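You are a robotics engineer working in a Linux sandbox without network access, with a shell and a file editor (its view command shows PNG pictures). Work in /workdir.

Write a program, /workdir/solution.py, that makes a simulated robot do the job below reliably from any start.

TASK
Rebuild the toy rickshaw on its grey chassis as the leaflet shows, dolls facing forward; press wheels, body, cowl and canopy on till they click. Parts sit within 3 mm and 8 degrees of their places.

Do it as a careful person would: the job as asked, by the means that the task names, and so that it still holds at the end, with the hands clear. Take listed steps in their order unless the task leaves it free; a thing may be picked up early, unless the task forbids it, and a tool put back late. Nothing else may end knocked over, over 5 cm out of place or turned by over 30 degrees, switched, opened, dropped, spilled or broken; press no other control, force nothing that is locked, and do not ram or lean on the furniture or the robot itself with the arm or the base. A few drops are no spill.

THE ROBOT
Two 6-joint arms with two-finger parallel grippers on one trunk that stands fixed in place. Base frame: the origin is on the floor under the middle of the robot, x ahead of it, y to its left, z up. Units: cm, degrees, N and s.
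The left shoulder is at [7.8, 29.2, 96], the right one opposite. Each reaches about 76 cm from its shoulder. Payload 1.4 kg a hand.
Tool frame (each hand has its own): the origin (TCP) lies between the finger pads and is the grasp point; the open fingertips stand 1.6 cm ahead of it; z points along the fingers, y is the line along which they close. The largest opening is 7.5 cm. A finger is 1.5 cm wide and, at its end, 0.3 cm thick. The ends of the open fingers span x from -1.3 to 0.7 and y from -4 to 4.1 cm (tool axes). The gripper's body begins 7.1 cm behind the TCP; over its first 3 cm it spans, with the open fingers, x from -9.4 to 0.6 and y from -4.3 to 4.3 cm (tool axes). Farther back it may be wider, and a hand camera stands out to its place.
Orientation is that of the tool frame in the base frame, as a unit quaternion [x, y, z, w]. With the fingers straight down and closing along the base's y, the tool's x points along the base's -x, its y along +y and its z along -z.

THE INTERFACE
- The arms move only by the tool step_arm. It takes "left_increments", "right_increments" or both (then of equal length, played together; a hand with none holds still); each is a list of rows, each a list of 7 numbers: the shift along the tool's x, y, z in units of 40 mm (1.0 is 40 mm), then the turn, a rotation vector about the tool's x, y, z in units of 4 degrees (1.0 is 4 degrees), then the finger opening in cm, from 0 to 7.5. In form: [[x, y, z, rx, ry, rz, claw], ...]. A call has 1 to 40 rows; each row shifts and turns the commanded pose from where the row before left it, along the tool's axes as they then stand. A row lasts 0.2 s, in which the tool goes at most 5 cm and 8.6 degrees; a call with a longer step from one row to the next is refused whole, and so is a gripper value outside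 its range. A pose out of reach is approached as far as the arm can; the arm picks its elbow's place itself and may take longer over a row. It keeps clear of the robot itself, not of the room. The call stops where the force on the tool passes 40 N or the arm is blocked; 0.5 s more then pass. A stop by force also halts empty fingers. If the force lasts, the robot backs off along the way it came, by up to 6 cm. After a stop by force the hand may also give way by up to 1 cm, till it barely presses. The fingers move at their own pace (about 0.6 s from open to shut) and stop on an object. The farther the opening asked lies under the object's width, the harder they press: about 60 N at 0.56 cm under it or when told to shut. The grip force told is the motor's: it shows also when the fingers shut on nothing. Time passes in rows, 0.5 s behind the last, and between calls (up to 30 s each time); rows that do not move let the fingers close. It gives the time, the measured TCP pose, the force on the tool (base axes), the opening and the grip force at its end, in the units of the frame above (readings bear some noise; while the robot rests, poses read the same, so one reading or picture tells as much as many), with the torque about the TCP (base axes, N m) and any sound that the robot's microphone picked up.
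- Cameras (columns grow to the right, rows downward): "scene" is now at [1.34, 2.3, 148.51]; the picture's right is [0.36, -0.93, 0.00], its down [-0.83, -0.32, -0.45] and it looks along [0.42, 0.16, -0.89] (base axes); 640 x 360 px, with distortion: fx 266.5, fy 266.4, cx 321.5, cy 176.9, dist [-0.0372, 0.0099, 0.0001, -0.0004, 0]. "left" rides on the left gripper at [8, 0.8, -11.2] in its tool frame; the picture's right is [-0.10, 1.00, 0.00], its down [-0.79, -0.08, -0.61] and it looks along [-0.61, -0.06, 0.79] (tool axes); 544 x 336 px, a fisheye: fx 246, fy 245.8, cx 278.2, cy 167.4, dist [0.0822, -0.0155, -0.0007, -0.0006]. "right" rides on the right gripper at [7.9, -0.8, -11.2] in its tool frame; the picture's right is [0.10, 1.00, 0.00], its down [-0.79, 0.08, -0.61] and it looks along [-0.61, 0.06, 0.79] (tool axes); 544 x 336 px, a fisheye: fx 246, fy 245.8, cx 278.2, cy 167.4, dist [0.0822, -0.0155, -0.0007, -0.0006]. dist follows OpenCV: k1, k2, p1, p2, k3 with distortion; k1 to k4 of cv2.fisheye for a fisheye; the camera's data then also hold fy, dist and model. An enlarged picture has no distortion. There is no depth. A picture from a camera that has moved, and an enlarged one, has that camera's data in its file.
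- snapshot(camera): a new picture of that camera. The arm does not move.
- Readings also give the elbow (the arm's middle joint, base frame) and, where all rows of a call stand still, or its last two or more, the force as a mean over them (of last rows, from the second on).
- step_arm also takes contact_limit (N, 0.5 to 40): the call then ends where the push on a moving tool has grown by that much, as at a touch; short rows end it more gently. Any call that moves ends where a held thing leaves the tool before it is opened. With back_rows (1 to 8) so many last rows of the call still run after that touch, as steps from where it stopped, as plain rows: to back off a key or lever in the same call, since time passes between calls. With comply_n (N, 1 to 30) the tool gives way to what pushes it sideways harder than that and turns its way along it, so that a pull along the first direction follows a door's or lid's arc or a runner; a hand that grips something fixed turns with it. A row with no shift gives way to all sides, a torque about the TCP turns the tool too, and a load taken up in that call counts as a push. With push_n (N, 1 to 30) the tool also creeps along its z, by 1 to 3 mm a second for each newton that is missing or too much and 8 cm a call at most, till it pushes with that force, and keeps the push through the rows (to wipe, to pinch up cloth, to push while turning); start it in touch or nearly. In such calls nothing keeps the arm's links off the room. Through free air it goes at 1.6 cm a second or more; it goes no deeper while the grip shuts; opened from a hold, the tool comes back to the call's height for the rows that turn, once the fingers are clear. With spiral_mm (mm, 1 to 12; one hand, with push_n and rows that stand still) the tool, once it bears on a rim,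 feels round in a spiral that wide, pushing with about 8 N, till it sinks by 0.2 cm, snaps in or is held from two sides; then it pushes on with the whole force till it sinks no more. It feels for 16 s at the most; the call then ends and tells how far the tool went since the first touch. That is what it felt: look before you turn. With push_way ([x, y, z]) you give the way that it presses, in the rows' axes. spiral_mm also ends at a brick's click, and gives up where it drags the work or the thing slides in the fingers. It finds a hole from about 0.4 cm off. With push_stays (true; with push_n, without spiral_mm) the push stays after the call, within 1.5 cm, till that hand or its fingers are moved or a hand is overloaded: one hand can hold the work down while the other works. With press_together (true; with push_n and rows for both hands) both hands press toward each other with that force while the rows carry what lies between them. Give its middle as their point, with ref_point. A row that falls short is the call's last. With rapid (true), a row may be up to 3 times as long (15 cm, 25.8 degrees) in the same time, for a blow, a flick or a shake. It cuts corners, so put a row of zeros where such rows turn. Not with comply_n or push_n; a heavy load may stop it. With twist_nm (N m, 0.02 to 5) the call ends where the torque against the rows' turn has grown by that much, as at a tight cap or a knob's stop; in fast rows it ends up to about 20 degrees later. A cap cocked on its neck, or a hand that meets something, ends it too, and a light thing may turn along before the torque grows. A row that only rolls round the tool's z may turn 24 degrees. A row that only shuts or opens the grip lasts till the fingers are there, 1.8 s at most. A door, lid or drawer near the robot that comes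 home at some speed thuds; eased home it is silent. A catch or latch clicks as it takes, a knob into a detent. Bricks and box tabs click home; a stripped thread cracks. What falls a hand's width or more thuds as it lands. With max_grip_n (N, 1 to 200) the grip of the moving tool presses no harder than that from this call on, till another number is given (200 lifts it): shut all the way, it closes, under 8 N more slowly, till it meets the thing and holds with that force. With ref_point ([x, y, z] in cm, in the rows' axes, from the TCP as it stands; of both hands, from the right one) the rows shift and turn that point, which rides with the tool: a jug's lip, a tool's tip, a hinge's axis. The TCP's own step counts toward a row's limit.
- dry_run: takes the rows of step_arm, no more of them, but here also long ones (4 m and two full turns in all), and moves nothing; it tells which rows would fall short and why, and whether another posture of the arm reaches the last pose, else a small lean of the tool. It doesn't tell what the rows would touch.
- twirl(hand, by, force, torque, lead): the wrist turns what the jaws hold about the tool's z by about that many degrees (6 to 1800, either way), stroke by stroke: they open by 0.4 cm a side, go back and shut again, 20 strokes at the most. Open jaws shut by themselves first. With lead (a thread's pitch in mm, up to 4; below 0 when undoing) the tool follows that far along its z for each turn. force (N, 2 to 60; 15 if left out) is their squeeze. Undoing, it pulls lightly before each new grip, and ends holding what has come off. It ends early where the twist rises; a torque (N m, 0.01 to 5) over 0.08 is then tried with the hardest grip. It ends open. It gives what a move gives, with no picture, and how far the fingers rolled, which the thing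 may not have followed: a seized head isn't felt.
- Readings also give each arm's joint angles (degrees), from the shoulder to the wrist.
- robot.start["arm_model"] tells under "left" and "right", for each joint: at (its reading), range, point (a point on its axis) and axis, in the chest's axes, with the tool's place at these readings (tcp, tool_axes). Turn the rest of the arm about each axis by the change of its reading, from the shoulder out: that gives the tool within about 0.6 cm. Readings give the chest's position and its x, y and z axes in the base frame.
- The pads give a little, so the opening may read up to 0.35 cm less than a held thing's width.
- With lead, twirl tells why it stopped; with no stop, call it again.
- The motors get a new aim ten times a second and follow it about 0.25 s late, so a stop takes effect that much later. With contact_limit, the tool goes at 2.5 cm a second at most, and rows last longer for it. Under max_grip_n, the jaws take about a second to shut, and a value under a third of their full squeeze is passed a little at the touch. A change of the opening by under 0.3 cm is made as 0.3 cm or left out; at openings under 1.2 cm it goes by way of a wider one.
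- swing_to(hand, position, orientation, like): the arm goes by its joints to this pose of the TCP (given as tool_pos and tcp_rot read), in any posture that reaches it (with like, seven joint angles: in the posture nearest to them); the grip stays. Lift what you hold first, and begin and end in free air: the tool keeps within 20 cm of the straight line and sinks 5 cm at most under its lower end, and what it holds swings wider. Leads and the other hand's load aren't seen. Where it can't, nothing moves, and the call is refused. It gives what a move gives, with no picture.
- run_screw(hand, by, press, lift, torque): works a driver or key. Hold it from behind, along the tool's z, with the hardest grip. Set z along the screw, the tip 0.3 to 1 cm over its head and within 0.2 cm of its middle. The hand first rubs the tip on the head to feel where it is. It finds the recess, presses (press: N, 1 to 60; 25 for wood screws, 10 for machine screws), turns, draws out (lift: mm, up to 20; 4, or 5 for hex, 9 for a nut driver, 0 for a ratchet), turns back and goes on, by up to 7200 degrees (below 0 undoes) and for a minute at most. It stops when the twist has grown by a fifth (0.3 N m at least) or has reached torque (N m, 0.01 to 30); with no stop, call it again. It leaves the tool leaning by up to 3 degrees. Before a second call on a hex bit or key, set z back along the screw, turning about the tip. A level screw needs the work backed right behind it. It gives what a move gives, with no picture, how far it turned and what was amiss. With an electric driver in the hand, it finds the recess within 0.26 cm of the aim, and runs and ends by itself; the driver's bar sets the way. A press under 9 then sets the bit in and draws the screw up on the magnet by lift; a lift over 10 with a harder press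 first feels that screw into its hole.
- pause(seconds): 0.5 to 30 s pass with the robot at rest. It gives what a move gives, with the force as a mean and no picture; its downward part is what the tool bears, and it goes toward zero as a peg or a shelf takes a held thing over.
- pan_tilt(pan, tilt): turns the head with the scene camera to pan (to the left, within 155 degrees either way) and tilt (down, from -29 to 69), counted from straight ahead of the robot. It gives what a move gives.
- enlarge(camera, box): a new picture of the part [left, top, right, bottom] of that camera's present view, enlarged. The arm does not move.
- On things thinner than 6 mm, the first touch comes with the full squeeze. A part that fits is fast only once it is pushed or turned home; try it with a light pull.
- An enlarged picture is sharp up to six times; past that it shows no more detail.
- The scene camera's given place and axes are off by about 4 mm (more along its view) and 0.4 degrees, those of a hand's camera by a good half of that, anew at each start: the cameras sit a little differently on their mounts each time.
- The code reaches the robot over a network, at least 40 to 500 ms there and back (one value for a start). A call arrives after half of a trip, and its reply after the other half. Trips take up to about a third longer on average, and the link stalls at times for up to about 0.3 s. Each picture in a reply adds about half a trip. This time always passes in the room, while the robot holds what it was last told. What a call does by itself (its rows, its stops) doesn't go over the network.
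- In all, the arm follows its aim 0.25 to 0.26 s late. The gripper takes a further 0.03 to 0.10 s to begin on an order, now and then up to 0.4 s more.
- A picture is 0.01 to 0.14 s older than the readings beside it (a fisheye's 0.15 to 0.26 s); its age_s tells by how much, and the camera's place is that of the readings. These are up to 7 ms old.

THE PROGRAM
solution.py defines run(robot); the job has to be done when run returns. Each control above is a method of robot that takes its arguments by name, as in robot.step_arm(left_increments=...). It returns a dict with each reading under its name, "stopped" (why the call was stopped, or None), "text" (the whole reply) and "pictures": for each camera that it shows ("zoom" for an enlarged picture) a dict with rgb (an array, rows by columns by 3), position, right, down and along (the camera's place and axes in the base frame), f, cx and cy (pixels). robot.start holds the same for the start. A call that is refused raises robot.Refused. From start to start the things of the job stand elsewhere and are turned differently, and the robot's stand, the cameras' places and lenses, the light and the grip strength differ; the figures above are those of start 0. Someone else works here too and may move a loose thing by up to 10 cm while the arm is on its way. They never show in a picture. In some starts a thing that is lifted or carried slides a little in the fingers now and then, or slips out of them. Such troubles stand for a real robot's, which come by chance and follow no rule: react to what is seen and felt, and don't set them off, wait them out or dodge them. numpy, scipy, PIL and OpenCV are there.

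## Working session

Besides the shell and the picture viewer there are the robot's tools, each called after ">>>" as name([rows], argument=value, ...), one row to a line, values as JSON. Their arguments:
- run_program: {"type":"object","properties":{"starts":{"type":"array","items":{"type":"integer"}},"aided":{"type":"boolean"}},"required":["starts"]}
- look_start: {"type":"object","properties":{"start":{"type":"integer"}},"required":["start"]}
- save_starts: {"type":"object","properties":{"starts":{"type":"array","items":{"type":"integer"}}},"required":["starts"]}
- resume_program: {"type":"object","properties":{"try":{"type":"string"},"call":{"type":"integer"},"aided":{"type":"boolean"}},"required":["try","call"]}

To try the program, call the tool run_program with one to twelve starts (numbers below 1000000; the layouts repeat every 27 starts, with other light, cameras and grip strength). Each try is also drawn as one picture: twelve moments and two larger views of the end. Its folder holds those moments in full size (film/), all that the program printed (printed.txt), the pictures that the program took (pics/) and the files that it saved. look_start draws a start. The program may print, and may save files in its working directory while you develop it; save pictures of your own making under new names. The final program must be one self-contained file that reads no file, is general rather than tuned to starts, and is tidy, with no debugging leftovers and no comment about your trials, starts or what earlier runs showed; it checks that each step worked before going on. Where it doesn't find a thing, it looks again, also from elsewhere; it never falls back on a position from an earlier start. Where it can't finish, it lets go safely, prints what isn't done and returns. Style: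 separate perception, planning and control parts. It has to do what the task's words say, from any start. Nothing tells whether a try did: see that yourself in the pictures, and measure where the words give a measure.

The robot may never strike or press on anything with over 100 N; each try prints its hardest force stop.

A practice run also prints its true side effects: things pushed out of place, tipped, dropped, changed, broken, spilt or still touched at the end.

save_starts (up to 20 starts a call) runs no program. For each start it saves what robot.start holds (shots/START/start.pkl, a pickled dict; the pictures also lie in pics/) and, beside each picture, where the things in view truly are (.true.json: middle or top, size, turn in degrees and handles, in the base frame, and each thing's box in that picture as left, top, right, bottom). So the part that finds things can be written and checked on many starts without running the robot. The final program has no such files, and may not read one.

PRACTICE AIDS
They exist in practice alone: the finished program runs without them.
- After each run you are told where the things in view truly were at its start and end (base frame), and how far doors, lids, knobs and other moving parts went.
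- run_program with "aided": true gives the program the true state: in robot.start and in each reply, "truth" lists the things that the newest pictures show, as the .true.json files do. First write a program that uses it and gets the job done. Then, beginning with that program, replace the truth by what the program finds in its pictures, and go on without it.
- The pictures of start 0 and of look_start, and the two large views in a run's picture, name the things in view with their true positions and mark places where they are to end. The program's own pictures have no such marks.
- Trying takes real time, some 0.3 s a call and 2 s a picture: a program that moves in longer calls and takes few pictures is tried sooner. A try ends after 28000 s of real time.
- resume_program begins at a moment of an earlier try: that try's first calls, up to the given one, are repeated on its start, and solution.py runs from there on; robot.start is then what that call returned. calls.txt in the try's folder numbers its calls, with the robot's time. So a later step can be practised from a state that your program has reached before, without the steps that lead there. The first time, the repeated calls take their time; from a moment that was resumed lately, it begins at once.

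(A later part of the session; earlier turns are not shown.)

```bash
cd /workdir; cat src/geo.py src/kin.py src/shapes.py src/parts.py
```

```text
import numpy as np
from scipy.spatial.transform import Rotation

SKEW = np.array([np.cross(np.eye(3), axis) for axis in np.eye(3)]).reshape(3, 9)
UP = np.array([0.0, 0.0, 1.0])


def norm(v):
    return np.linalg.norm(v, axis=-1)


def unit(v):
    v = np.asarray(v, float)
    return v / (norm(v)[..., None] + 1e-12)


def direction(axis):
    return np.eye(3)["xyz".index(axis)] if isinstance(axis, str) else unit(axis)


def skew(v):
    return (v @ SKEW).reshape(*np.shape(v), 3)


def rot(vector):
    """The rotation matrix of a rotation vector in radians. Like most helpers here, it also takes stacks."""
    vector = np.asarray(vector, float)
    angle = norm(vector)[..., None, None] + 1e-12
    k = skew(vector) / angle
    return np.eye(3) + np.sin(angle) * k + (1 - np.cos(angle)) * k @ k


def rotvec(matrix):
    return Rotation.from_matrix(matrix[:3, :3]).as_rotvec()


def pose(position=(0, 0, 0), axes=np.eye(3)):
    t = np.zeros((*np.broadcast_shapes(np.shape(position)[:-1], np.shape(axes)[:-2]), 4, 4))
    t[..., :3, :3], t[..., :3, 3], t[..., 3, 3] = axes, position, 1
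    return t


def shift(x=0.0, y=0.0, z=0.0):
    return pose((x, y, z))


def turn(axis, degrees):
    return pose(axes=rot(direction(axis) * np.radians(degrees)[..., None]))


def inv(t):
    return pose(-np.einsum("...ji,...j->...i", t[..., :3, :3], t[..., :3, 3]), t[..., :3, :3].swapaxes(-1, -2))


def apply(t, points):
    points = np.asarray(points, float)
    return points @ t[..., :3, :3].swapaxes(-1, -2) + (t[..., :3, 3] if points.ndim == 1 else t[..., None, :3, 3])


def angle_to(a, b):
    """The angle in degrees between two directions."""
    return np.degrees(np.arccos(np.clip(np.sum(unit(a) * unit(b), -1), -1, 1)))


def angle_between(a, b):
    """The angle in degrees between the orientations of two poses."""
    return np.degrees(np.arccos(np.clip((np.sum(a[..., :3, :3] * b[..., :3, :3], (-1, -2)) - 1) / 2, -1, 1)))


def blend(a, b, s):
    return pose(a[:3, 3] + s * (b[:3, 3] - a[:3, 3]), a[:3, :3] @ rot(s * rotvec(inv(a) @ b)))


def frame_along(z, y):
    """Axes with this z, and with y as near to the given direction as can be."""
    z = unit(z)
    x = unit(np.cross(y, z))
    return np.stack([x, np.cross(z, x), np.broadcast_to(z, x.shape)], -1)


def heading(v):
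    return np.degrees(np.arctan2(v[..., 1], v[..., 0]))


def wrap(degrees, period=360.0):
    return (degrees + period / 2) % period - period / 2


def orthonormal(matrix):
    u, _, v = np.linalg.svd(matrix)
    return u @ v


def adjoint(t):
    matrix = np.zeros((6, 6))
    matrix[:3, :3] = matrix[3:, 3:] = t[:3, :3]
    matrix[:3, 3:] = skew(t[:3, 3]) @ t[:3, :3]
    return matrix


def twist_pose(twist):
    return pose(twist[:3], rot(twist[3:]))


def pose_twist(t):
    return np.r_[t[:3, 3], rotvec(t)]


def spread(cm, degrees, at=None):
    """The covariance of a pose with these standard deviations along and about its axes, or those of frame `at`."""
    covariance = np.diag(np.r_[np.broadcast_to(cm, 3), np.radians(np.broadcast_to(degrees, 3))] ** 2)
    return covariance if at is None else adjoint(at) @ covariance @ adjoint(at).T
import numpy as np
from geo import *

JOINTS = [0, 1, 3, 4, 5, 6]


class Chain:
    """The kinematics of one arm, as its motors read it. Joint angles are in degrees; stacks are welcome."""

    def __init__(self, start, side):
        model = start["arm_model"][side]
        chest = pose(start["chest position"], orthonormal(np.array(start["chest axes"]).T))
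        self.home = np.array(model["at"])[JOINTS]
        self.limits = np.array(model["range"])[JOINTS]
        self.points = apply(chest, np.array(model["point"])[JOINTS])
        self.axes = unit(np.array(model["axis"])[JOINTS] @ chest[:3, :3].T)
        self.tool = chest @ pose(model["tcp"], orthonormal(np.array(model["tool_axes"]).T))
        self.base = self.points[0]
        wrist = self.points[5] + self.axes[5] * (self.axes[5] @ (self.points[4] - self.points[5]))
        self.wrist_in_tool = apply(inv(self.tool), wrist)
        self.outward = unit((wrist - self.base) * [1, 1, 0])
        self.sideways = np.cross(UP, self.outward)
        plane = [(p - self.base) @ self.outward + 1j * p[2] for p in (*self.points[1:4], wrist)]
        self.shoulder, self.links = plane[0], np.diff(plane)
        self.signs = np.sign([self.axes[0][2], *(-self.axes[1:4] @ self.sideways)])

    def forward(self, q):
        """The tool's pose, and a point on each joint's axis and its direction."""
        turns = rot(self.axes * np.radians(q - self.home)[..., None])
        steps = pose(self.points - np.einsum("...kij,kj->...ki", turns, self.points), turns)
        for joint in range(1, 6):
            steps[..., joint, :, :] = steps[..., joint - 1, :, :] @ steps[..., joint, :, :]
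        points, axes = (np.einsum("...kij,kj->...ki", steps[..., :3, :3], v) for v in (self.points, self.axes))
        return steps[..., 5, :, :] @ self.tool, points + steps[..., :3, 3], axes

    def pose(self, q):
        return self.forward(q)[0]

    def inverse(self, target):
        """The elbow-up joint angles of a pose, whatever the joints' ranges; out of reach, the arm is straight."""
        wrist = apply(target, self.wrist_in_tool) - self.base * [1, 1, 0]
        swing = np.radians(heading(wrist) - heading(self.outward))
        axes = rot(-swing[..., None] * UP) @ target[..., :3, :3]
        last = np.exp(1j * np.arctan2(axes[..., 2, 2], axes[..., 2] @ self.outward))
        upper, fore, hand = np.abs(self.links)
        span = norm(wrist[..., :2]) + 1j * wrist[..., 2] - last * hand - self.shoulder
        length = np.clip(abs(span), abs(upper - fore) + 0.01, upper + fore - 0.01)
        span *= length / abs(span)
        elbow = span / length * upper * np.exp(1j * np.arccos((upper ** 2 + length ** 2 - fore ** 2) / (2 * upper * length)))
        pitches = np.angle(np.stack([elbow, span - elbow, last], -1) / self.links)
        turns = [swing, *np.moveaxis(np.diff(pitches, prepend=0), -1, 0)]
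        turns = [angle * sign for angle, sign in zip(turns, self.signs)]
        axes = rot(self.sideways * pitches[..., 2:]) @ axes
        for joint, column in ((4, 2), (5, 0)):
            first, now = self.tool[:3, column], axes[..., column]
            turns.append(np.arctan2(now @ np.cross(self.axes[joint], first), now @ first))
            axes = rot(-self.axes[joint] * turns[-1][..., None]) @ axes
        middle = self.limits.mean(1)
        return middle + wrap(self.home + np.degrees(np.stack(turns, -1)) - middle)

    def leeway(self, q):
        """How many degrees the nearest joint is from its end. A nearly straight elbow counts as an end, and so does
        a wrist that is nearly locked."""
        bend = np.degrees(np.angle(self.links[0] / self.links[1])) - self.signs[2] * (q[..., 2] - self.home[2])
        ends = np.minimum(q - self.limits[:, 0], self.limits[:, 1] - q) - [0, 0, 0, 0, 12, 0]
        return np.minimum(ends.min(-1), bend - 15)

    def weight_torques(self, q):
        """Roughly what the arm's own weight puts on each joint, in N m."""
        t, points, axes = self.forward(q)
        places = [points[1], points[1:3].mean(0), points[2:4].mean(0), points[4], points[5], apply(t, (-4, 0, -10))]
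        levers = np.triu(np.tile([0, 14, 10, 4.5, 4, 7.5], (6, 1)))[..., None] * (places - points[:, None])
        return np.sum(np.cross(UP, levers.sum(1)) * axes, 1) / 100
import functools
import numpy as np
from scipy.spatial import ConvexHull
from geo import *

COLOURS = dict(
    table=(195, 190, 180), paper=(200, 195, 180), grey=(110, 108, 108), black=(32, 32, 32), finger=(38, 38, 38), hole=(10, 10, 10),
    steel=(120, 120, 120), lead=(75, 73, 73), red=(150, 35, 32), brown=(88, 48, 28), orange=(205, 110, 25),
    blue=(42, 65, 135), strap=(165, 155, 130), green=(40, 100, 40), pink=(160, 75, 95), skin=(160, 105, 60),
    hair=(38, 32, 28), yellow=(170, 130, 15), lamp=(150, 145, 125), wood=(140, 105, 60), hub=(105, 105, 105))


class Solid:
    """A convex piece of one colour: the hull of some points, swollen by a rounding radius."""

    def __init__(self, points, colour, radius=0.0, trust=1.0):
        self.points, self.colour, self.radius, self.trust = np.asarray(points, float), colour, radius, trust

    def moved(self, t):
        return Solid(apply(t, self.points), self.colour, self.radius, self.trust)


def box(x, y, z, colour, radius=0.0, trust=1.0):
    spans = [(-s, s) if np.isscalar(s) else sorted(s) for s in (x, y, z)]
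    x, y, z = [(low + radius, high - radius) for low, high in spans]
    return Solid([(a, b, c) for a in x for b in y for c in z], colour, radius, trust)


def slab(outline, y, colour, radius=0.0, trust=1.0):
    """An outline in the x-z plane, drawn out along y."""
    return Solid([(a, b, c) for a, c in outline for b in ((-y, y) if np.isscalar(y) else y)], colour, radius, trust)


def lathe(profile, colour, at=(0, 0, 0), axis="z", sides=20, trust=1.0):
    """A profile of (radius, height) pairs, turned about an axis."""
    angles = np.arange(sides) * 2 * np.pi / sides
    swell = 1 + (1 - np.cos(np.pi / sides)) * 0.6
    points = np.array([(r * swell * np.cos(a), r * swell * np.sin(a), h) for r, h in profile for a in angles])
    order = dict(x=[2, 0, 1], y=[1, 2, 0], z=[0, 1, 2])[axis]
    return Solid(points[:, order] + at, colour, trust=trust)


def mirrored(*solids):
    return [*solids, *(s.moved(np.diag([1.0, -1, 1, 1])) for s in solids)]


class Shape:
    """Solids made ready for sight tests (face planes) and for fitting (points along the edges).
    `alike` tells in how many ways it can be turned about z with no change to be seen (0: in any way);
    `pinches` are (middle, axis, width, cost) of the places where two fingers can hold it."""

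    def __init__(self, solids, pinches=(), alike=1, spacing=0.2):
        self.solids, self.pinches, self.alike = solids, pinches, alike
        self.hulls = [ConvexHull(solid.points) for solid in solids]
        planes, starts, rows = [], [], []
        for index, (solid, hull) in enumerate(zip(solids, self.hulls)):
            faces = hull.equations[np.unique(hull.equations.round(4), axis=0, return_index=True)[1]]
            starts.append(sum(map(len, planes)))
            planes.append(faces - [0, 0, 0, solid.radius])
            if solid.trust > 0:
                rows += [(*row, index) for row in self._edge_points(hull, spacing)]
        self.planes, self.starts = np.vstack(planes).astype(np.float32), np.array(starts)
        rows = np.array(rows).reshape(-1, 14)
        self.point, self.tangent, self.face_a, self.face_b = (rows[:, i:i + 3] for i in (0, 3, 6, 9))
        self.length, self.owner = rows[:, 12], rows[:, 13].astype(int)
        self.radius = np.array([s.radius for s in solids])[self.owner]
        self.trust = np.array([s.trust for s in solids])[self.owner]
        self.sharp = (np.sum(self.face_a * self.face_b, 1) < 0.65) & (self.radius < 0.04)
        self.colours = np.array([COLOURS[s.colour] for s in solids], float)
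        for out, along in ((self.face_a, self.face_b), (self.face_b, self.face_a)):
            beyond = self._heights(self.point + 0.06 * out - 0.03 * along)
            same = np.all(self.colours[:, None] == self.colours[self.owner], 2)
            self.sharp &= ~np.any((beyond < 0) & same, 0)
        corners = np.vstack([s.points + s.radius * way for s in solids for way in (*np.eye(3), *-np.eye(3))])
        self.corners = corners[ConvexHull(corners).vertices]
        self.low, self.high = corners.min(0), corners.max(0)
        self.middle, self.reach = (self.low + self.high) / 2, norm(self.high - self.low) / 2

    @staticmethod
    def _edge_points(hull, spacing):
        for face, neighbours in enumerate(hull.neighbors):
            for corner, other in enumerate(neighbours):
                a, b = hull.equations[face, :3], hull.equations[other, :3]
                if other < face or a @ b > 0.9999:
                    continue
                start, end = hull.points[np.delete(hull.simplices[face], corner)]
                length = norm(end - start)
                count = max(1, int(round(length / spacing)))
                for s in (np.arange(count) + 0.5) / count:
                    yield (*(start + s * (end - start)), *((end - start) / length), *a, *b, length / count)

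    def joined(self, other, t):
        return Shape([*self.solids, *(solid.moved(t) for solid in other.solids)], self.pinches)

    def cast(self, origin, rays):
        """Distance along each unit ray to the first solid that it meets (inf if none), and that solid."""
        depth, solid = np.full(len(rays), np.inf), np.zeros(len(rays), int)
        to_middle = self.middle - origin
        along = rays @ to_middle
        near = np.flatnonzero(to_middle @ to_middle - along ** 2 < self.reach ** 2)
        if len(near):
            height = (self.planes[:, :3] @ origin + self.planes[:, 3]).astype(np.float32)[:, None]
            slope = self.planes[:, :3] @ rays[near].T.astype(np.float32)
            slope[slope == 0] = 1e-9
            crossing = -height / slope
            enter = np.maximum.reduceat(np.where(slope < 0, crossing, 0), self.starts)
            leave = np.minimum.reduceat(np.where(slope > 0, crossing, np.inf), self.starts)
            enter[(enter >= leave) | (enter <= 0)] = np.inf
            solid[near] = enter.argmin(0)
            depth[near] = enter.min(0)
        return depth, solid

    def _heights(self, points):
        return np.maximum.reduceat(self.planes[:, :3] @ points.T.astype(np.float32) + self.planes[:, 3:], self.starts)

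    def gap(self, t, spheres, most=2.0):
        """For each set of spheres (x, y, z, radius), at least how far it is from the shape at pose `t`."""
        points, radii = (spheres[..., :3] - t[:3, 3]) @ t[:3, :3], spheres[..., 3]
        gaps = norm(np.maximum(np.abs(points - self.middle) - (self.high - self.middle), 0)) - radii
        near = gaps < most
        if near.any():
            exact = self._heights(points[near]).min(0) - radii[near]
            gaps[near] = np.where(gaps[near] > -radii[near], np.maximum(gaps[near], exact), exact)
        return np.minimum(gaps.min(-1), most)

    def skin(self):
        """Some points of the surface, as spheres."""
        points = np.vstack([self.point[::1 + len(self.point) // 110], self.corners[::1 + len(self.corners) // 40]])
        return np.column_stack([points, np.zeros(len(points))])

    def balance(self):
        """The centre of its weight."""
        return np.average([s.points.mean(0) for s in self.solids], 0, [hull.volume for hull in self.hulls])

    def steadiness(self, down):
        """By how many degrees it can be tipped, lying with this direction down, before it falls."""
        points = (self.corners - self.balance) @ frame_along(down, (0.1, 1, 0.2))
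        height = points[:, 2].max()
        feet = points[points[:, 2] > height - 0.04, :2]
        return np.degrees(np.arctan2(-ConvexHull(feet, qhull_options="QJ").equations[:, 2].max(), height)) if len(feet) > 2 else 0.0

    def rests(self):
        """The poses in which it can lie over the origin on the plane z = 0, each with its steadiness."""
        downs = [-UP, UP, (1, 0, 0), (-1, 0, 0)] if self.alike == 0 else [-UP, *ConvexHull(self.corners).equations[:, :3]]
        found = []
        for steadiness, down in sorted(((self.steadiness(down), down) for down in map(unit, downs)), key=lambda e: -e[0]):
            lying = self.alike == 0 and down[2] == 0
            if (steadiness > 2.5 or lying) and all(angle_to(down, -t[2, :3]) > 12 for t, _ in found):
                t = pose(axes=frame_along(-down, (0, 1, 0) if abs(down[1]) < 0.8 else UP).T)
                found.append((shift(*-apply(t, self.middle)[:2], (self.corners @ down).max()) @ t, max(steadiness, 8 * lying)))
        return found
import functools
from shapes import *


def peg(x, y, low, top, colour):
    return lathe([(0.3, low), (0.3, top - 0.17), (0.18, top)], colour, (x, y, 0), sides=12)


def stub(x, inner, outer):
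    return lathe([(0.28, inner), (0.28, outer - 0.15), (0.18, outer)], "steel", (x, 0, 0.65), "y", 12, 0.3)


def arch(x, z, inner, outer, y, colour):
    angles = np.radians(np.linspace(25, 155, 7))
    return [slab([(x + r * np.cos(a), z + r * np.sin(a)) for a in pair for r in (inner, outer)], y, colour)
            for pair in zip(angles, angles[1:])]


def ball(radius, height, colour):
    return lathe([(radius * np.cos(a), height + radius * np.sin(a)) for a in np.radians(np.linspace(-75, 88, 12))],
                 colour)


def across(height, width, cost):
    """Pinches from all sides of something round."""
    return [((0, 0, height), (np.cos(a), np.sin(a), 0), width, cost) for a in np.radians(range(0, 180, 30))]


CHASSIS = Shape([
    box((0, 12.9), 2.5, (0, 1.2), "grey", 0.03), box((12.9, 15.48), 0.36, (0.15, 1.17), "black"),
    box((-0.24, 0), 2.38, (0.2, 0.8), "black"), box((8.6, 9.2), 0.82, (1.2, 1.83), "grey"),
    *mirrored(stub(2.9, 2.5, 3.3), stub(14.7, 0.36, 1.2), peg(3.5, 1.3, 1.2, 2, "grey"), peg(12, 1.3, 1.2, 2, "grey"))],
    [((x, 0, 0.6), "y", 5.0, abs(x - 7.5) / 4) for x in (1.0, 4.8, 6.0, 7.2, 8.6, 10.2, 11.6)])
WHEEL = Shape([lathe([(1.55, 0), (1.7, 0.15), (1.7, 0.85), (1.55, 1.0)], "black", sides=32),
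               lathe([(1.1, 0.9), (1.1, 1.01)], "hub", sides=24), lathe([(0.4, 1.0), (0.4, 1.1)], "hub", trust=0)],
              across(0.55, 3.4, 0), alike=0)
BODY = Shape([
    box((-3.5, 3.6), 2.54, (0, 0.97), "black"), box((-3.5, -3.11), 2.54, (0.97, 3.2), "black"),
    box((3.21, 3.6), 2.54, (0.97, 2.4), "black"), box((-3.76, -3.5), 2.8, (2.44, 2.74), "black"),
    box(0.15, 0.8, (0.97, 1.45), "black"), box((-3.53, -3.5), 1.04, (1.02, 1.8), "yellow"),
    *mirrored(slab([(-3.5, 0.97), (-3.5, 3.2), (0.88, 3.2), (1.47, 2.0), (1.47, 0.97)], (2.15, 2.54), "black"),
              slab([(1.47, 0.97), (1.47, 1.33), (3.21, 2.4), (3.6, 2.4), (3.6, 0.97)], (2.15, 2.54), "black"),
              box((-3.5, 0.7), (2.54, 2.8), (2.44, 2.74), "black"), *arch(-0.62, -0.45, 1.95, 2.2, (2.54, 3.75), "black"),
              box((-3.56, -3.5), (1.43, 2.27), (1.13, 2.03), "red"))],
    [((-0.3, 0, 2.55), "y", 5.6, 0), ((2.7, 0, 0.9), "y", 5.08, 2), ((3.4, 0, 1.8), "x", 0.39, 3),
     ((-3.2, 1.9, 1.6), "z", 3.2, 4), ((-3.2, -1.9, 1.6), "z", 3.2, 4)])
COWL = Shape([
    box((-1.3, 1.085), 2.5, (0, 2.65), "black"), lathe([(0.28, 2.63), (0.28, 2.655)], "hole", (-0.7, 0, 0), sides=12),
    *mirrored(lathe([(0.42, 1.085), (0.34, 1.22), (0.13, 1.28)], "lamp", (0, 2.01, 1.92), "x", 12)),
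    slab([(1.085, 1.7), (2.4, 1.75), (2.4, 1.5), (1.085, 1.45)], 1.61, "orange"),
    slab([(2.4, 1.75), (3.4, 1.5), (3.4, 1.25), (2.4, 1.5)], 1.61, "orange"),
    slab([(3.4, 1.5), (4.1, 1.15), (4.0, 0.95), (3.4, 1.25)], 1.61, "orange")],
    [((0, 0, 1.6), "y", 5.0, 0), ((-0.1, 0, 2.25), "x", 2.385, 2), *(((-0.1, y, 1.32), "z", 2.65, 2) for y in (-1.7, 0, 1.7))])
SEAT = Shape([box((-1.2, 1.17), 1.49, (0, 1.98), "brown", 0.08), box((-1.48, -1.1), 1.49, (0.96, 3.2), "brown", 0.12),
              peg(0, 0, 1.98, 2.76, "brown")],
             [((-0.1, 0, 1.4), "y", 2.98, 0), ((-0.15, 0, 1.5), "x", 2.65, 1), ((-1.29, 0, 2.7), "x", 0.38, 3)])
BENCH = Shape([box((-1.75, 1.15), 2.05, (0, 1.1), "red", 0.12), box((-1.75, -1.05), 2.05, (0.9, 4.0), "red", 0.2),
               peg(0, 0, 1.1, 1.88, "red")],
              [((-1.4, 0, 3.2), "y", 4.1, 0), ((-0.4, 0, 0.6), "y", 4.1, 0.5), ((-1.4, 0, 3.2), "x", 0.7, 0.5),
               ((0, 1.3, 0.55), "z", 1.1, 2), ((0, -1.3, 0.55), "z", 1.1, 2)])
HANDLEBAR = Shape([lathe([(0.14, -0.8), (0.23, -0.65), (0.23, 0)], "steel", sides=12, trust=0.5),
                   lathe([(0.5, 0), (0.5, 1.2)], "lead"), box(0.35, 1.7, (1.2, 1.9), "lead", 0.1)],
                  [((0, 0, 1.55), "y", 3.4, 0.5), ((0, 0, 1.6), "x", 0.7, 1), ((0, 0, 0.65), "x", 1.0, 0),
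                   ((0, 0, 0.55), "y", 1.0, 1.5), ((0, 1.25, 1.55), "z", 0.7, 3), ((0, -1.25, 1.55), "z", 0.7, 3)], alike=2)
DOLLS = {colour: Shape([lathe([(0.9, 0), (0.9, 1.6), (0.82, 2.1), (0.6, 2.45), (0.3, 2.65)], colour), ball(0.83, 3.22, "hair")],
                       [*across(1.3, 1.8, 0), *across(0.55, 1.8, 1)], alike=0) for colour in ("green", "pink")}
QUARTER = np.radians(np.linspace(0, 90, 5))


def roof_rib(x, top):
    return [(x, side * y, z) for side in (-1, 1)
            for y, z in [(2.85, 4.4), *zip(2.05 + 0.8 * np.cos(QUARTER), top - 0.8 + 0.8 * np.sin(QUARTER))]]


CANOPY = Shape([
    Solid([*(p for a in QUARTER for p in roof_rib(-5.6 - np.cos(a), 5.25 + 0.5 * np.sin(a))), *roof_rib(5.6, 5.75),
           *roof_rib(6.6, 5.45)], "orange"),
    box((-6.6, -6.4), 2.85, (0, 4.4), "orange"), box((6.0, 6.5), 2.44, (0, 0.6), "orange"),
    box((-2.68, -1.12), 0.4, (5.75, 6.4), "orange"), box((-6.62, -6.6), 1.41, (2.28, 3.76), "black"),
    *mirrored(box((-6.6, -2.4), (2.65, 2.85), (0, 4.4), "orange"), box((6.0, 6.5), (2.04, 2.44), (0, 4.4), "orange"))],
    [((-1.0, 0, 4.65), "y", 5.7, 0), ((-4.0, 0, 4.0), "y", 5.7, 0.5), ((2.5, 0, 4.65), "y", 5.7, 2),
     ((-5.3, 1.7, 2.87), "z", 5.75, 3), ((-5.3, -1.7, 2.87), "z", 5.75, 3)])
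SUITCASE = Shape([box(1.9, 1.28, (0, 1.57), "blue", 0.12), box((1.24, 1.58), 1.31, (0, 1.6), "strap"),
                  box((-1.58, -1.24), 1.31, (0, 1.6), "strap")],
                 [((0, 0, 0.85), "y", 2.56, 0), ((0, 0, 0.85), "x", 3.8, 0.3), ((0, 0, 0.785), "z", 1.57, 1)], alike=2)
BLOCK = Shape([box(0.9, 0.9, (0, 1.2), "wood")], alike=4)
LEAFLET = Shape([slab([(-9.65, 0), (9.65, 0), (0, 26.5)], 21, "paper")], spacing=1.0)
TRAY_FLOOR = 0.4
TRAY = Shape([box(15.4, 10.9, (0, TRAY_FLOOR), "table", trust=0), *mirrored(box(15.5, (10.6, 11), (0, 1.5), "table")),
              box((15.1, 15.5), 11, (0, 1.5), "table"), box((-15.5, -15.1), 11, (0, 1.5), "table")], alike=2, spacing=1.0)

FINGER_SECTIONS = [  # z; then x and the inner and outer y of the front edge; then those of the back edge
    (1.52, 0.5, 0, 0.05, -0.25, 0.05, 0.1), (1.3, 0.65, 0, 0.25, -0.54, 0, 0.27), (0, 0.68, 0, 0.44, -1.7, 0, 0.49),
    (-1.5, 0.66, 0, 0.73, -3.06, 0.08, 0.76), (-3, 0.67, 0.16, 1.34, -4.39, 0.17, 1.41),
    (-4.5, 0.66, 0.21, 1.97, -6.18, 0.32, 1.66), (-6.2, 0.66, 0.43, 2.58, -9.14, 0.3, 1.5)]


@functools.lru_cache(maxsize=64)
def gripper(width):
    """The hand at an opening, in the tool frame."""
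    rings = [[(xf, width / 2 + a, z), (xf, width / 2 + b, z), (xb, width / 2 + c, z), (xb, width / 2 + d, z)]
             for z, xf, a, b, xb, c, d in FINGER_SECTIONS]
    pieces = [Solid(a + b, "finger", trust=float(a[0][2] > -2)) for a, b in zip(rings, rings[1:])]
    return Shape([*mirrored(*pieces), box((-9.4, 0.7), 5.5, (-10, -6.2), "finger", trust=0)], spacing=0.3)
```

```bash
cd /workdir; cat src/vision.py src/belief.py src/eyes.py
```

```text
import cv2
import numpy as np
from scipy.ndimage import gaussian_filter1d, maximum_filter1d
from geo import *
from shapes import *


def tones(rgb):
    """Lightness and two colour differences, on a scale that shadows change little."""
    r, g, b = np.moveaxis(np.log(np.asarray(rgb, np.float32) + 40), -1, 0)
    return np.stack([(r + g + b) / 3, (r - g) * 0.9, (b - g) * 0.9], -1)


class Picture:
    """A camera picture with its lens; `pose` is the camera's place as the robot reads it."""

    def __init__(self, data):
        self.rgb = data["rgb"]
        self.pose = pose(data["position"], orthonormal(np.array([data["right"], data["down"], data["along"]]).T))
        self.focal = np.array([data["f"], data.get("fy", data["f"])])
        self.centre = np.array([data["cx"], data["cy"]])
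        self.fisheye = np.asarray(data["dist"]) if data.get("model") == "fisheye" else None
        self.size = np.array(self.rgb.shape[1::-1])
        self.tones = tones(cv2.GaussianBlur(self.rgb.astype(np.float32), (0, 0), 0.6))

    def _bend(self, angle):
        return angle * (1 + sum(k * angle ** (2 * i + 2) for i, k in enumerate(self.fisheye)))

    def pixels(self, points):
        """Pixels of points given in the camera's frame."""
        if self.fisheye is None:
            return points[..., :2] / np.maximum(points[..., 2:], 1e-3) * self.focal + self.centre
        out = np.linalg.norm(points[..., :2], axis=-1, keepdims=True) + 1e-9
        angle = np.minimum(np.arctan2(out, points[..., 2:]), 1.7)
        return points[..., :2] / out * self._bend(angle) * self.focal + self.centre

    def rays(self, pixels):
        """Unit rays, in the camera's frame, through pixels."""
        flat = (np.asarray(pixels, float) - self.centre) / self.focal
        if self.fisheye is None:
            return unit(np.concatenate([flat, np.ones_like(flat[..., :1])], -1))
        bent = np.linalg.norm(flat, axis=-1, keepdims=True) + 1e-9
        angles = np.linspace(0, 1.6, 400)
        angle = np.interp(bent, self._bend(angles), angles)
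        return np.concatenate([flat / bent * np.sin(angle), np.cos(angle)], -1)

    def inside(self, pixels, margin=2):
        return np.all((pixels > margin) & (pixels < self.size - 1 - margin), -1)

    def sample(self, pixels, image=None):
        pixels = pixels.astype(np.float32)
        return cv2.remap(self.tones if image is None else image, pixels[..., 0], pixels[..., 1], cv2.INTER_LINEAR,
                         borderMode=cv2.BORDER_REPLICATE)


def first_hits(placed, rays):
    """Depth and colour of what each ray from the camera meets; `placed` holds (shape, pose in the camera)."""
    depth, colour = np.full(len(rays), np.inf), np.tile(np.array(COLOURS["table"], float), (len(rays), 1))
    for shape, t in placed:
        hit, solid = shape.cast(inv(t)[:3, 3], rays @ t[:3, :3])
        nearer = hit < depth
        depth[nearer], colour[nearer] = hit[nearer], shape.colours[solid[nearer]]
    return depth, colour


class Outline:
    """The edges of a shape that a picture should show, and how well the picture shows an edge beside each."""

    def __init__(self, picture, shape, t, others=(), most=420):
        point = apply(t, shape.point)
        ray = unit(point)
        local = ray @ t[:3, :3]
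        facing_a, facing_b = -np.sum(shape.face_a * local, 1), -np.sum(shape.face_b * local, 1)
        rim = facing_a * facing_b < 0
        index = np.flatnonzero(rim | (shape.sharp & (facing_a > 0) & (facing_b > 0)))
        across = np.cross(shape.tangent[index], local[index])
        weight = np.linalg.norm(across, axis=1) * shape.length[index] * shape.trust[index]
        across = unit(across)
        across *= np.where(np.sum(across * (shape.face_a + shape.face_b)[index], 1) < 0, -1, 1)[:, None]
        normal = across @ t[:3, :3].T
        point = point[index] + normal * shape.radius[index, None]
        keep = np.flatnonzero(picture.inside(picture.pixels(point), 4) & (point[:, 2] > 1) & (weight > 0.01))
        if len(keep) > 2 * most:
            weight *= len(keep) / (2 * most)
            keep = keep[np.linspace(0, len(keep) - 1, 2 * most).astype(int)]
        index, point, normal, weight = index[keep], point[keep], normal[keep], weight[keep]
        distance = np.linalg.norm(point, axis=1)
        rays = unit(np.vstack([point + 0.045 * normal, point - 0.045 * normal]))
        depth, colour = first_hits([(shape, t), *others], rays)
        depth = depth.reshape(2, -1) - distance
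        contrast = -np.diff(tones(colour).reshape(2, -1, 3), axis=0)[0]
        distinct = np.linalg.norm(contrast, axis=1) > 0.25
        rim = rim[index]
        seen = (depth[0] > np.where(rim, -0.03, -0.25)) & (depth[1] > -0.45) & (depth[1] < 0.45)
        seen &= distinct | ~rim | (depth[0] > 0.15)
        glancing = rim & shape.sharp[index] & (np.maximum(facing_a, facing_b)[index] < 0.25)
        weight *= np.where(distinct, 1.0, 0.3) * np.where(glancing, 0.4, 1.0)
        self.index, self.weight, self.distinct, self.rim = index[seen], weight[seen], distinct[seen], rim[seen]
        self.point, self.normal, self.contrast = point[seen], normal[seen], contrast[seen]
        self.local_point, self.local_normal = apply(inv(t), self.point), self.normal @ t[:3, :3]
        self.picture = picture
        self.pixel = picture.pixels(self.point)
        tangent = unit(picture.pixels(self.point + 0.01 * np.cross(self.normal, unit(self.point))) - self.pixel)
        outward = (picture.pixels(self.point + 0.01 * self.normal) - self.pixel) / 0.01
        outward -= tangent * np.sum(outward * tangent, 1, keepdims=True)
        self.scale = np.linalg.norm(outward, axis=1)
        self.tangent, self.outward = tangent, unit(outward)

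    def __len__(self):
        return len(self.index)

    def search(self, span):
        """Rates each step, up to `span` pixels to both sides of each point, as a place for its edge."""
        self.span = span = int(np.ceil(span)) + 3
        steps = np.arange(-span, span + 1)
        line = self.pixel[:, None] + steps[:, None] * self.outward[:, None]
        width = np.clip(0.07 * np.median(self.scale), 1.0, 3.0)
        strips = [self.picture.sample(line + s * width * self.tangent[:, None]) for s in (-1, 0, 1)]
        slope = gaussian_filter1d(sum(strips) / 3, 0.9, axis=1, order=1, mode="nearest")
        plain = np.linalg.norm(slope, axis=2)
        signed = np.einsum("nsc,nc->ns", slope, unit(self.contrast))
        doubt = np.interp(np.linalg.norm(self.contrast, axis=1), [0.25, 0.5, 0.9], [1.0, 0.7, 0.25])
        strength = np.maximum(signed, doubt[:, None] * plain)
        askew = np.linalg.norm(strips[2] - strips[0], axis=2) / (2 * width)
        self.strength = strength
        clear = np.maximum(strength - 0.8 * askew - 0.004, 0)
        full = 0.012 + 0.03 * np.sum(self.contrast ** 2, 1, keepdims=True)
        peak = strength >= maximum_filter1d(strength, 3, axis=1)
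        self.rating = np.where(peak & self.picture.inside(line, 1), clear / (clear + full), 0)
        self.rating[:, [0, -1]] = 0
        bend = np.minimum(np.roll(strength, 1, 1) + np.roll(strength, -1, 1) - 2 * strength, -1e-9)
        self.place = steps + np.clip((np.roll(strength, 1, 1) - np.roll(strength, -1, 1)) / (2 * bend), -0.5, 0.5)
        return self

    def offsets(self, t):
        """How many pixels outward each edge point lies if the shape stands at `t`."""
        moved = apply(t, self.local_point)
        return np.sum((self.picture.pixels(moved) - self.pixel) * self.outward, 1)

    def match(self, offsets, slack):
        """For each point, the way in pixels to its likeliest edge, and that edge's merit."""
        gap = self.place - offsets[:, None]
        merit = self.rating ** 2 * np.exp(-0.5 * (gap / slack) ** 2)
        best = merit.argmax(1)[:, None]
        return np.take_along_axis(gap, best, 1)[:, 0], np.take_along_axis(merit, best, 1)[:, 0]

    def best_shift(self, span, slack):
        """The shift in the picture, within `span` pixels, that brings the most edges into line, and its merit."""
        wide = gaussian_filter1d(self.rating ** 2, slack, axis=1, mode="constant") * slack * 2.5
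        grid = np.arange(-np.ceil(span / slack), np.ceil(span / slack) + 1) * slack
        shifts = np.stack(np.meshgrid(grid, grid), -1).reshape(-1, 2)
        shifts = shifts[np.linalg.norm(shifts, axis=1) <= span]
        columns = np.clip(np.rint(self.outward @ shifts.T).astype(int) + self.span, 0, 2 * self.span)
        merit = self.weight @ np.take_along_axis(np.minimum(wide, 0.8), columns, 1) / self.weight.sum()
        best = np.argmax(merit * (1 - 0.15 * np.sum(shifts ** 2, 1) / span ** 2))
        return shifts[best], merit[best]

    def agreement(self, t=None):
        """The share of the outline that has an edge right on it."""
        gap = self.place - (0 if t is None else self.offsets(t)[:, None])
        slack = np.maximum(1.2, 0.04 * self.scale)[:, None]
        found = np.max(np.minimum(self.rating / 0.45, 1) * (np.abs(gap) < slack), 1)
        return float(self.weight @ found / (self.weight.sum() + 1e-9))


class Fit:
    """The pose in a picture that suits both a shape's edges and a guess with its covariance."""

    def __init__(self, picture, shape, guess, covariance, others=(), finest=0.04):
        self.picture, self.shape, self.guess, self.others = picture, shape, guess, others
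        self.pose, self.agreement, self.information = guess, 0.0, np.zeros((6, 6))
        self.stiffness = np.linalg.inv(covariance)
        outline = Outline(picture, shape, guess, others, 200)
        self.extent = outline.weight.sum()
        if len(outline) < 6:
            return
        slopes = self._slopes(outline)
        doubt = np.sqrt(np.average(np.sum(slopes @ covariance * slopes, 1), weights=outline.weight))
        if doubt > 0.12:
            covariance = self._slide(outline, covariance, min(3.5 * doubt, 4.0))
            doubt = np.sqrt(np.average(np.sum(slopes @ covariance * slopes, 1), weights=outline.weight))
        slack = np.clip(2.0 * doubt, 0.1, 0.5)
        self._settle(slack)
        while slack > finest:
            slack = max(finest, slack * 0.45)
            self._settle(slack)

    def _slopes(self, outline):
        turning = np.cross(outline.local_point, outline.local_normal) * [1, 1, self.shape.alike > 0]
        return np.hstack([outline.local_normal, turning])

    def _slide(self, outline, covariance, span):
        """Moves the shape across the view, by up to `span` cm, onto its edges; gives the covariance that is left."""
        scale = np.median(outline.scale)
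        step = max(1.0, span * scale / 14, 0.07 * scale)
        pixels, _ = outline.search(span * scale).best_shift(span * scale, step)
        middle = np.average(outline.point, 0, outline.weight)
        way = self.picture.rays(self.picture.pixels(middle) + pixels) * np.linalg.norm(middle) - middle
        across = np.linalg.svd(middle[None])[2][1:]
        local = across @ self.guess[:3, :3]
        slopes = np.hstack([local, np.cross(apply(inv(self.guess), middle), local)])
        gain = covariance @ slopes.T @ np.linalg.inv(slopes @ covariance @ slopes.T + np.eye(2) * (step / scale) ** 2)
        self.pose = self.guess @ twist_pose(gain @ across @ way)
        return covariance - gain @ slopes @ covariance

    def _settle(self, slack):
        outline = Outline(self.picture, self.shape, self.pose, self.others)
        self.extent = outline.weight.sum()
        if len(outline) < 6:
            self.agreement = 0.0
            return
        scale = np.median(outline.scale)
        outline.search(max(3.0, 2.5 * slack * scale))
        slopes = np.column_stack([self._slopes(outline), outline.rim]) * outline.scale[:, None]
        swelling = 0.0
        for narrowing in (1.0, 0.8, 0.6, 0.5, 0.4):
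            reach = max(0.9, narrowing * slack * scale)
            gap, merit = outline.match(outline.offsets(self.pose) + swelling * slopes[:, 6], reach)
            weight = merit * outline.weight / (0.3 + (0.012 * scale) ** 2 + 0.1 * reach ** 2)
            normal, pull = (slopes.T * weight) @ slopes, slopes.T @ (weight * gap)
            firmness = 1 / (0.012 ** 2 + (0.3 / scale) ** 2)
            normal[6, 6] += firmness
            pull[6] -= firmness * swelling
            self.information = normal[:6, :6] - np.outer(normal[6, :6], normal[6, :6]) / normal[6, 6]
            normal[:6, :6] += self.stiffness
            pull[:6] -= self.stiffness @ pose_twist(inv(self.guess) @ self.pose)
            step = np.linalg.solve(normal, pull)
            self.pose, swelling = self.pose @ twist_pose(step[:6]), swelling + step[6]
        self.agreement = outline.agreement(self.pose)

    @property
    def surprise(self):
        """How many standard deviations the fit lies from the guess."""
        twist = pose_twist(inv(self.guess) @ self.pose)
        return float(np.sqrt(twist @ self.stiffness @ twist))
import numpy as np
from geo import *
from vision import *


class Belief:
    """One Gaussian over the errors of the arms, the cameras and the things: an extended Kalman filter."""

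    def __init__(self):
        self.nodes, self.covariance = [], np.zeros((0, 0))

    def enrol(self, node, covariance):
        start, size = len(self.covariance), len(covariance)
        self.covariance = np.pad(self.covariance, (0, size))
        self.covariance[start:, start:] = covariance
        self.nodes.append(node)
        return slice(start, start + size)

    def slope(self, a, b):
        """How the pose of `b` as seen from `a` (None: the room) changes with the errors, in the axes of `b`."""
        return b.slope() if a is None else b.slope() - adjoint(inv(b.pose) @ a.pose) @ a.slope()

    def doubt(self, a, b):
        slope = self.slope(a, b)
        return slope @ self.covariance @ slope.T

    def _correct(self, a, b, at, target, noise, information):
        """Moves frame `at` on `b` toward `target` in `a`, as far as the covariances and `noise` let it."""
        total = np.zeros(len(self.covariance))
        for _ in range(3):
            slope = adjoint(inv(at)) @ self.slope(a, b)
            shared = self.covariance @ slope.T
            prior = slope @ shared + noise
            miss = pose_twist(inv(b.pose @ at) @ (target if a is None else a.pose @ target))
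            step = shared @ np.linalg.solve(prior, miss + slope @ total) - total
            for node in self.nodes:
                node.nudge(step[node.span])
            total += step
        weight = np.linalg.inv(prior) if information is None else np.linalg.solve(np.eye(6) + information @ prior,
                                                                                  information)
        self.covariance -= shared @ weight @ shared.T
        self.covariance = (self.covariance + self.covariance.T) / 2

    def tell(self, a, b, expected, cm, degrees, at=np.eye(4)):
        """Takes in that frame `at` on `b` lies at `expected` in `a`, within these spreads."""
        self._correct(a, b, at, expected, spread(cm, degrees), None)

    def absorb(self, camera, thing, fit):
        self._correct(camera, thing, np.eye(4), fit.pose, FIT_NOISE, fit.information)


FIT_NOISE = spread(0.012, 0.2)


class Frame:
    """A pose that is fixed to a parent (None: the room) and known only within some spread."""

    def __init__(self, belief, parent, local, cm, degrees):
        self.belief, self.parent, self.local = belief, parent, local
        self.span = belief.enrol(self, spread(cm, degrees))

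    @property
    def pose(self):
        return self.local if self.parent is None else self.parent.pose @ self.local

    def slope(self):
        slope = np.zeros((6, len(self.belief.covariance)))
        if self.parent is not None:
            slope = adjoint(inv(self.local)) @ self.parent.slope()
        slope[:, self.span] += np.eye(6)
        return slope

    def nudge(self, step):
        self.local = self.local @ twist_pose(step)

    def attach(self, parent):
        """From now on it moves with `parent`."""
        change = np.eye(len(self.belief.covariance))
        change[self.span] = self.belief.slope(parent, self)
        self.belief.covariance = change @ self.belief.covariance @ change.T
        self.parent, self.local = parent, self.pose if parent is None else inv(parent.pose) @ self.pose

    def loosen(self, covariance):
        """It may have moved by so much."""
        self.belief.covariance[self.span, self.span] += covariance

    def place(self, parent, local, covariance):
        """Forgets what was known and starts from a new guess."""
        self.belief.covariance[self.span] = self.belief.covariance[:, self.span] = 0
        self.parent, self.local = parent, local
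        self.loosen(covariance)


class Wrist:
    """The true pose of a tool. It differs from the read one by each joint's offset, its give under the arm's weight
    and its play, and by a wobble. Play and wobble are forgotten as the arm moves on."""

    OFFSET, GIVE, PLAY = [1.5, 1.5, 1.5, 2, 2, 3], [0, 0.1, 0.1, 0.4, 0.4, 0.4], [0.09, 0.04, 0.04, 0.08, 0.13, 0.13]
    VARIANCE = np.r_[np.radians([*OFFSET, *GIVE, *PLAY]) ** 2, np.diag(spread(0.08, 0.3))]

    def __init__(self, belief, chain, read, joints):
        self.belief, self.chain, self.read, self.joints = belief, chain, read, joints
        self.errors = np.zeros(24)
        self.span = belief.enrol(self, np.diag(self.VARIANCE))
        self.nudge(0)

    def offsets(self, joints):
        return np.degrees(self.errors[:6] + self.errors[6:12] * self.chain.weight_torques(joints))

    def nudge(self, step):
        self.errors = self.errors + step
        self.true_joints = self.joints + self.offsets(self.joints) + np.degrees(self.errors[12:18])
        error = inv(self.chain.pose(self.joints)) @ self.chain.pose(self.true_joints)
        self.pose = self.read @ error @ twist_pose(self.errors[18:])

    def slope(self):
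        tool, points, axes = self.chain.forward(self.true_joints)
        turns = np.hstack([np.cross(axes, tool[:3, 3] - points) @ tool[:3, :3], axes @ tool[:3, :3]]).T
        slope = np.zeros((6, len(self.belief.covariance)))
        slope[:, self.span] = np.hstack([turns, turns * self.chain.weight_torques(self.joints), turns, np.eye(6)])
        return slope

    def _kept(self, read, joints):
        """The shares of the errors that are left after a move to these readings."""
        way = np.linalg.norm(read[:3, 3] - self.read[:3, 3]) / 30 + angle_between(read, self.read) / 60
        stirred = min(0.3, 10 * way)
        return np.r_[np.ones(12), np.exp(-np.abs(joints - self.joints) / 0.25 - stirred), np.full(6, np.exp(-way - 0.002))]

    def as_read(self, goal):
        """What the motors will read when the tool truly stands at `goal`."""
        joints = self.chain.inverse(goal)
        joints = joints - self.offsets(joints)
        left = self.errors * self._kept(goal @ inv(self.pose) @ self.read, joints)
        error = inv(self.chain.pose(joints)) @ self.chain.pose(joints + self.offsets(joints) + np.degrees(left[12:18]))
        return goal @ inv(error @ twist_pose(left[18:]))

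    def moved_to(self, read, joints):
        kept = self._kept(read, joints)
        self.read, self.joints = read, joints
        self.forget(kept)

    def forget(self, kept):
        covariance = self.belief.covariance
        covariance[self.span] *= kept[:, None]
        covariance[:, self.span] *= kept
        covariance[self.span, self.span] += np.diag((1 - kept ** 2) * self.VARIANCE)
        self.nudge(self.errors * (kept - 1))

    def loosen(self, cm, degrees):
        """A load may have bent the arm by so much more than its motors tell."""
        wobble = slice(self.span.stop - 6, self.span.stop)
        self.belief.covariance[wobble, wobble] += spread(cm, degrees)
import numpy as np
from geo import *
from rig import *
from plan import *


class Eyes:
    """Measures things in the hands' pictures and tells the belief."""

    def __init__(self, rig):
        self.rig = rig

    def fit(self, picture, hand, thing, extra=0, guess=None):
        view = inv(hand.camera.pose)
        others = [(other.shape, view @ other.pose) for other in self.rig.scenery if other is not thing]
        doubt = self.rig.belief.doubt(hand.camera, thing) + FIT_NOISE + extra
        return Fit(picture, thing.shape, view @ (thing.pose if guess is None else guess), doubt, others)

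    def take_in(self, picture, hand, thing):
        """Fits a thing where it is believed to be, or else a little beside that. Tells whether it was seen."""
        fit, extra = self.fit(picture, hand, thing), None
        if fit.agreement < 0.8 and fit.extent > 1.5:
            for cm, degrees in ((0.1, 2), (0.25, 4), (0.6, 8)):
                wider = spread(cm, degrees, pose(thing.shape.middle))
                second = self.fit(picture, hand, thing, wider)
                if second.agreement > max(fit.agreement + 0.08, 0.6):
                    fit, extra = second, wider
        if fit.agreement < 0.5 or fit.extent < 1.5:
            return False
        if extra is not None:
            thing.loosen(extra)
        self.rig.belief.absorb(hand.camera, thing, fit)
        return True

    def measure(self, hand, things, point=None, radius=None):
        """Takes an enlarged picture about the first thing, or a point, and tells which things were seen in it."""
        point = things[0].middle if point is None else point
        picture = hand.picture(point, radius or things[0].shape.reach + 1.5)
        return [self.take_in(picture, hand, thing) for thing in things]

    def know_fingers(self, hand):
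        """Finds how the camera sits on the hand."""
        picture = hand.picture(apply(hand.tool.pose, (0, 0, -0.5)), 6.5)
        fit = self.fit(picture, hand, hand.tool)
        if fit.agreement > 0.6:
            self.rig.belief.absorb(hand.camera, hand.tool, fit)
        return fit.agreement > 0.6
```

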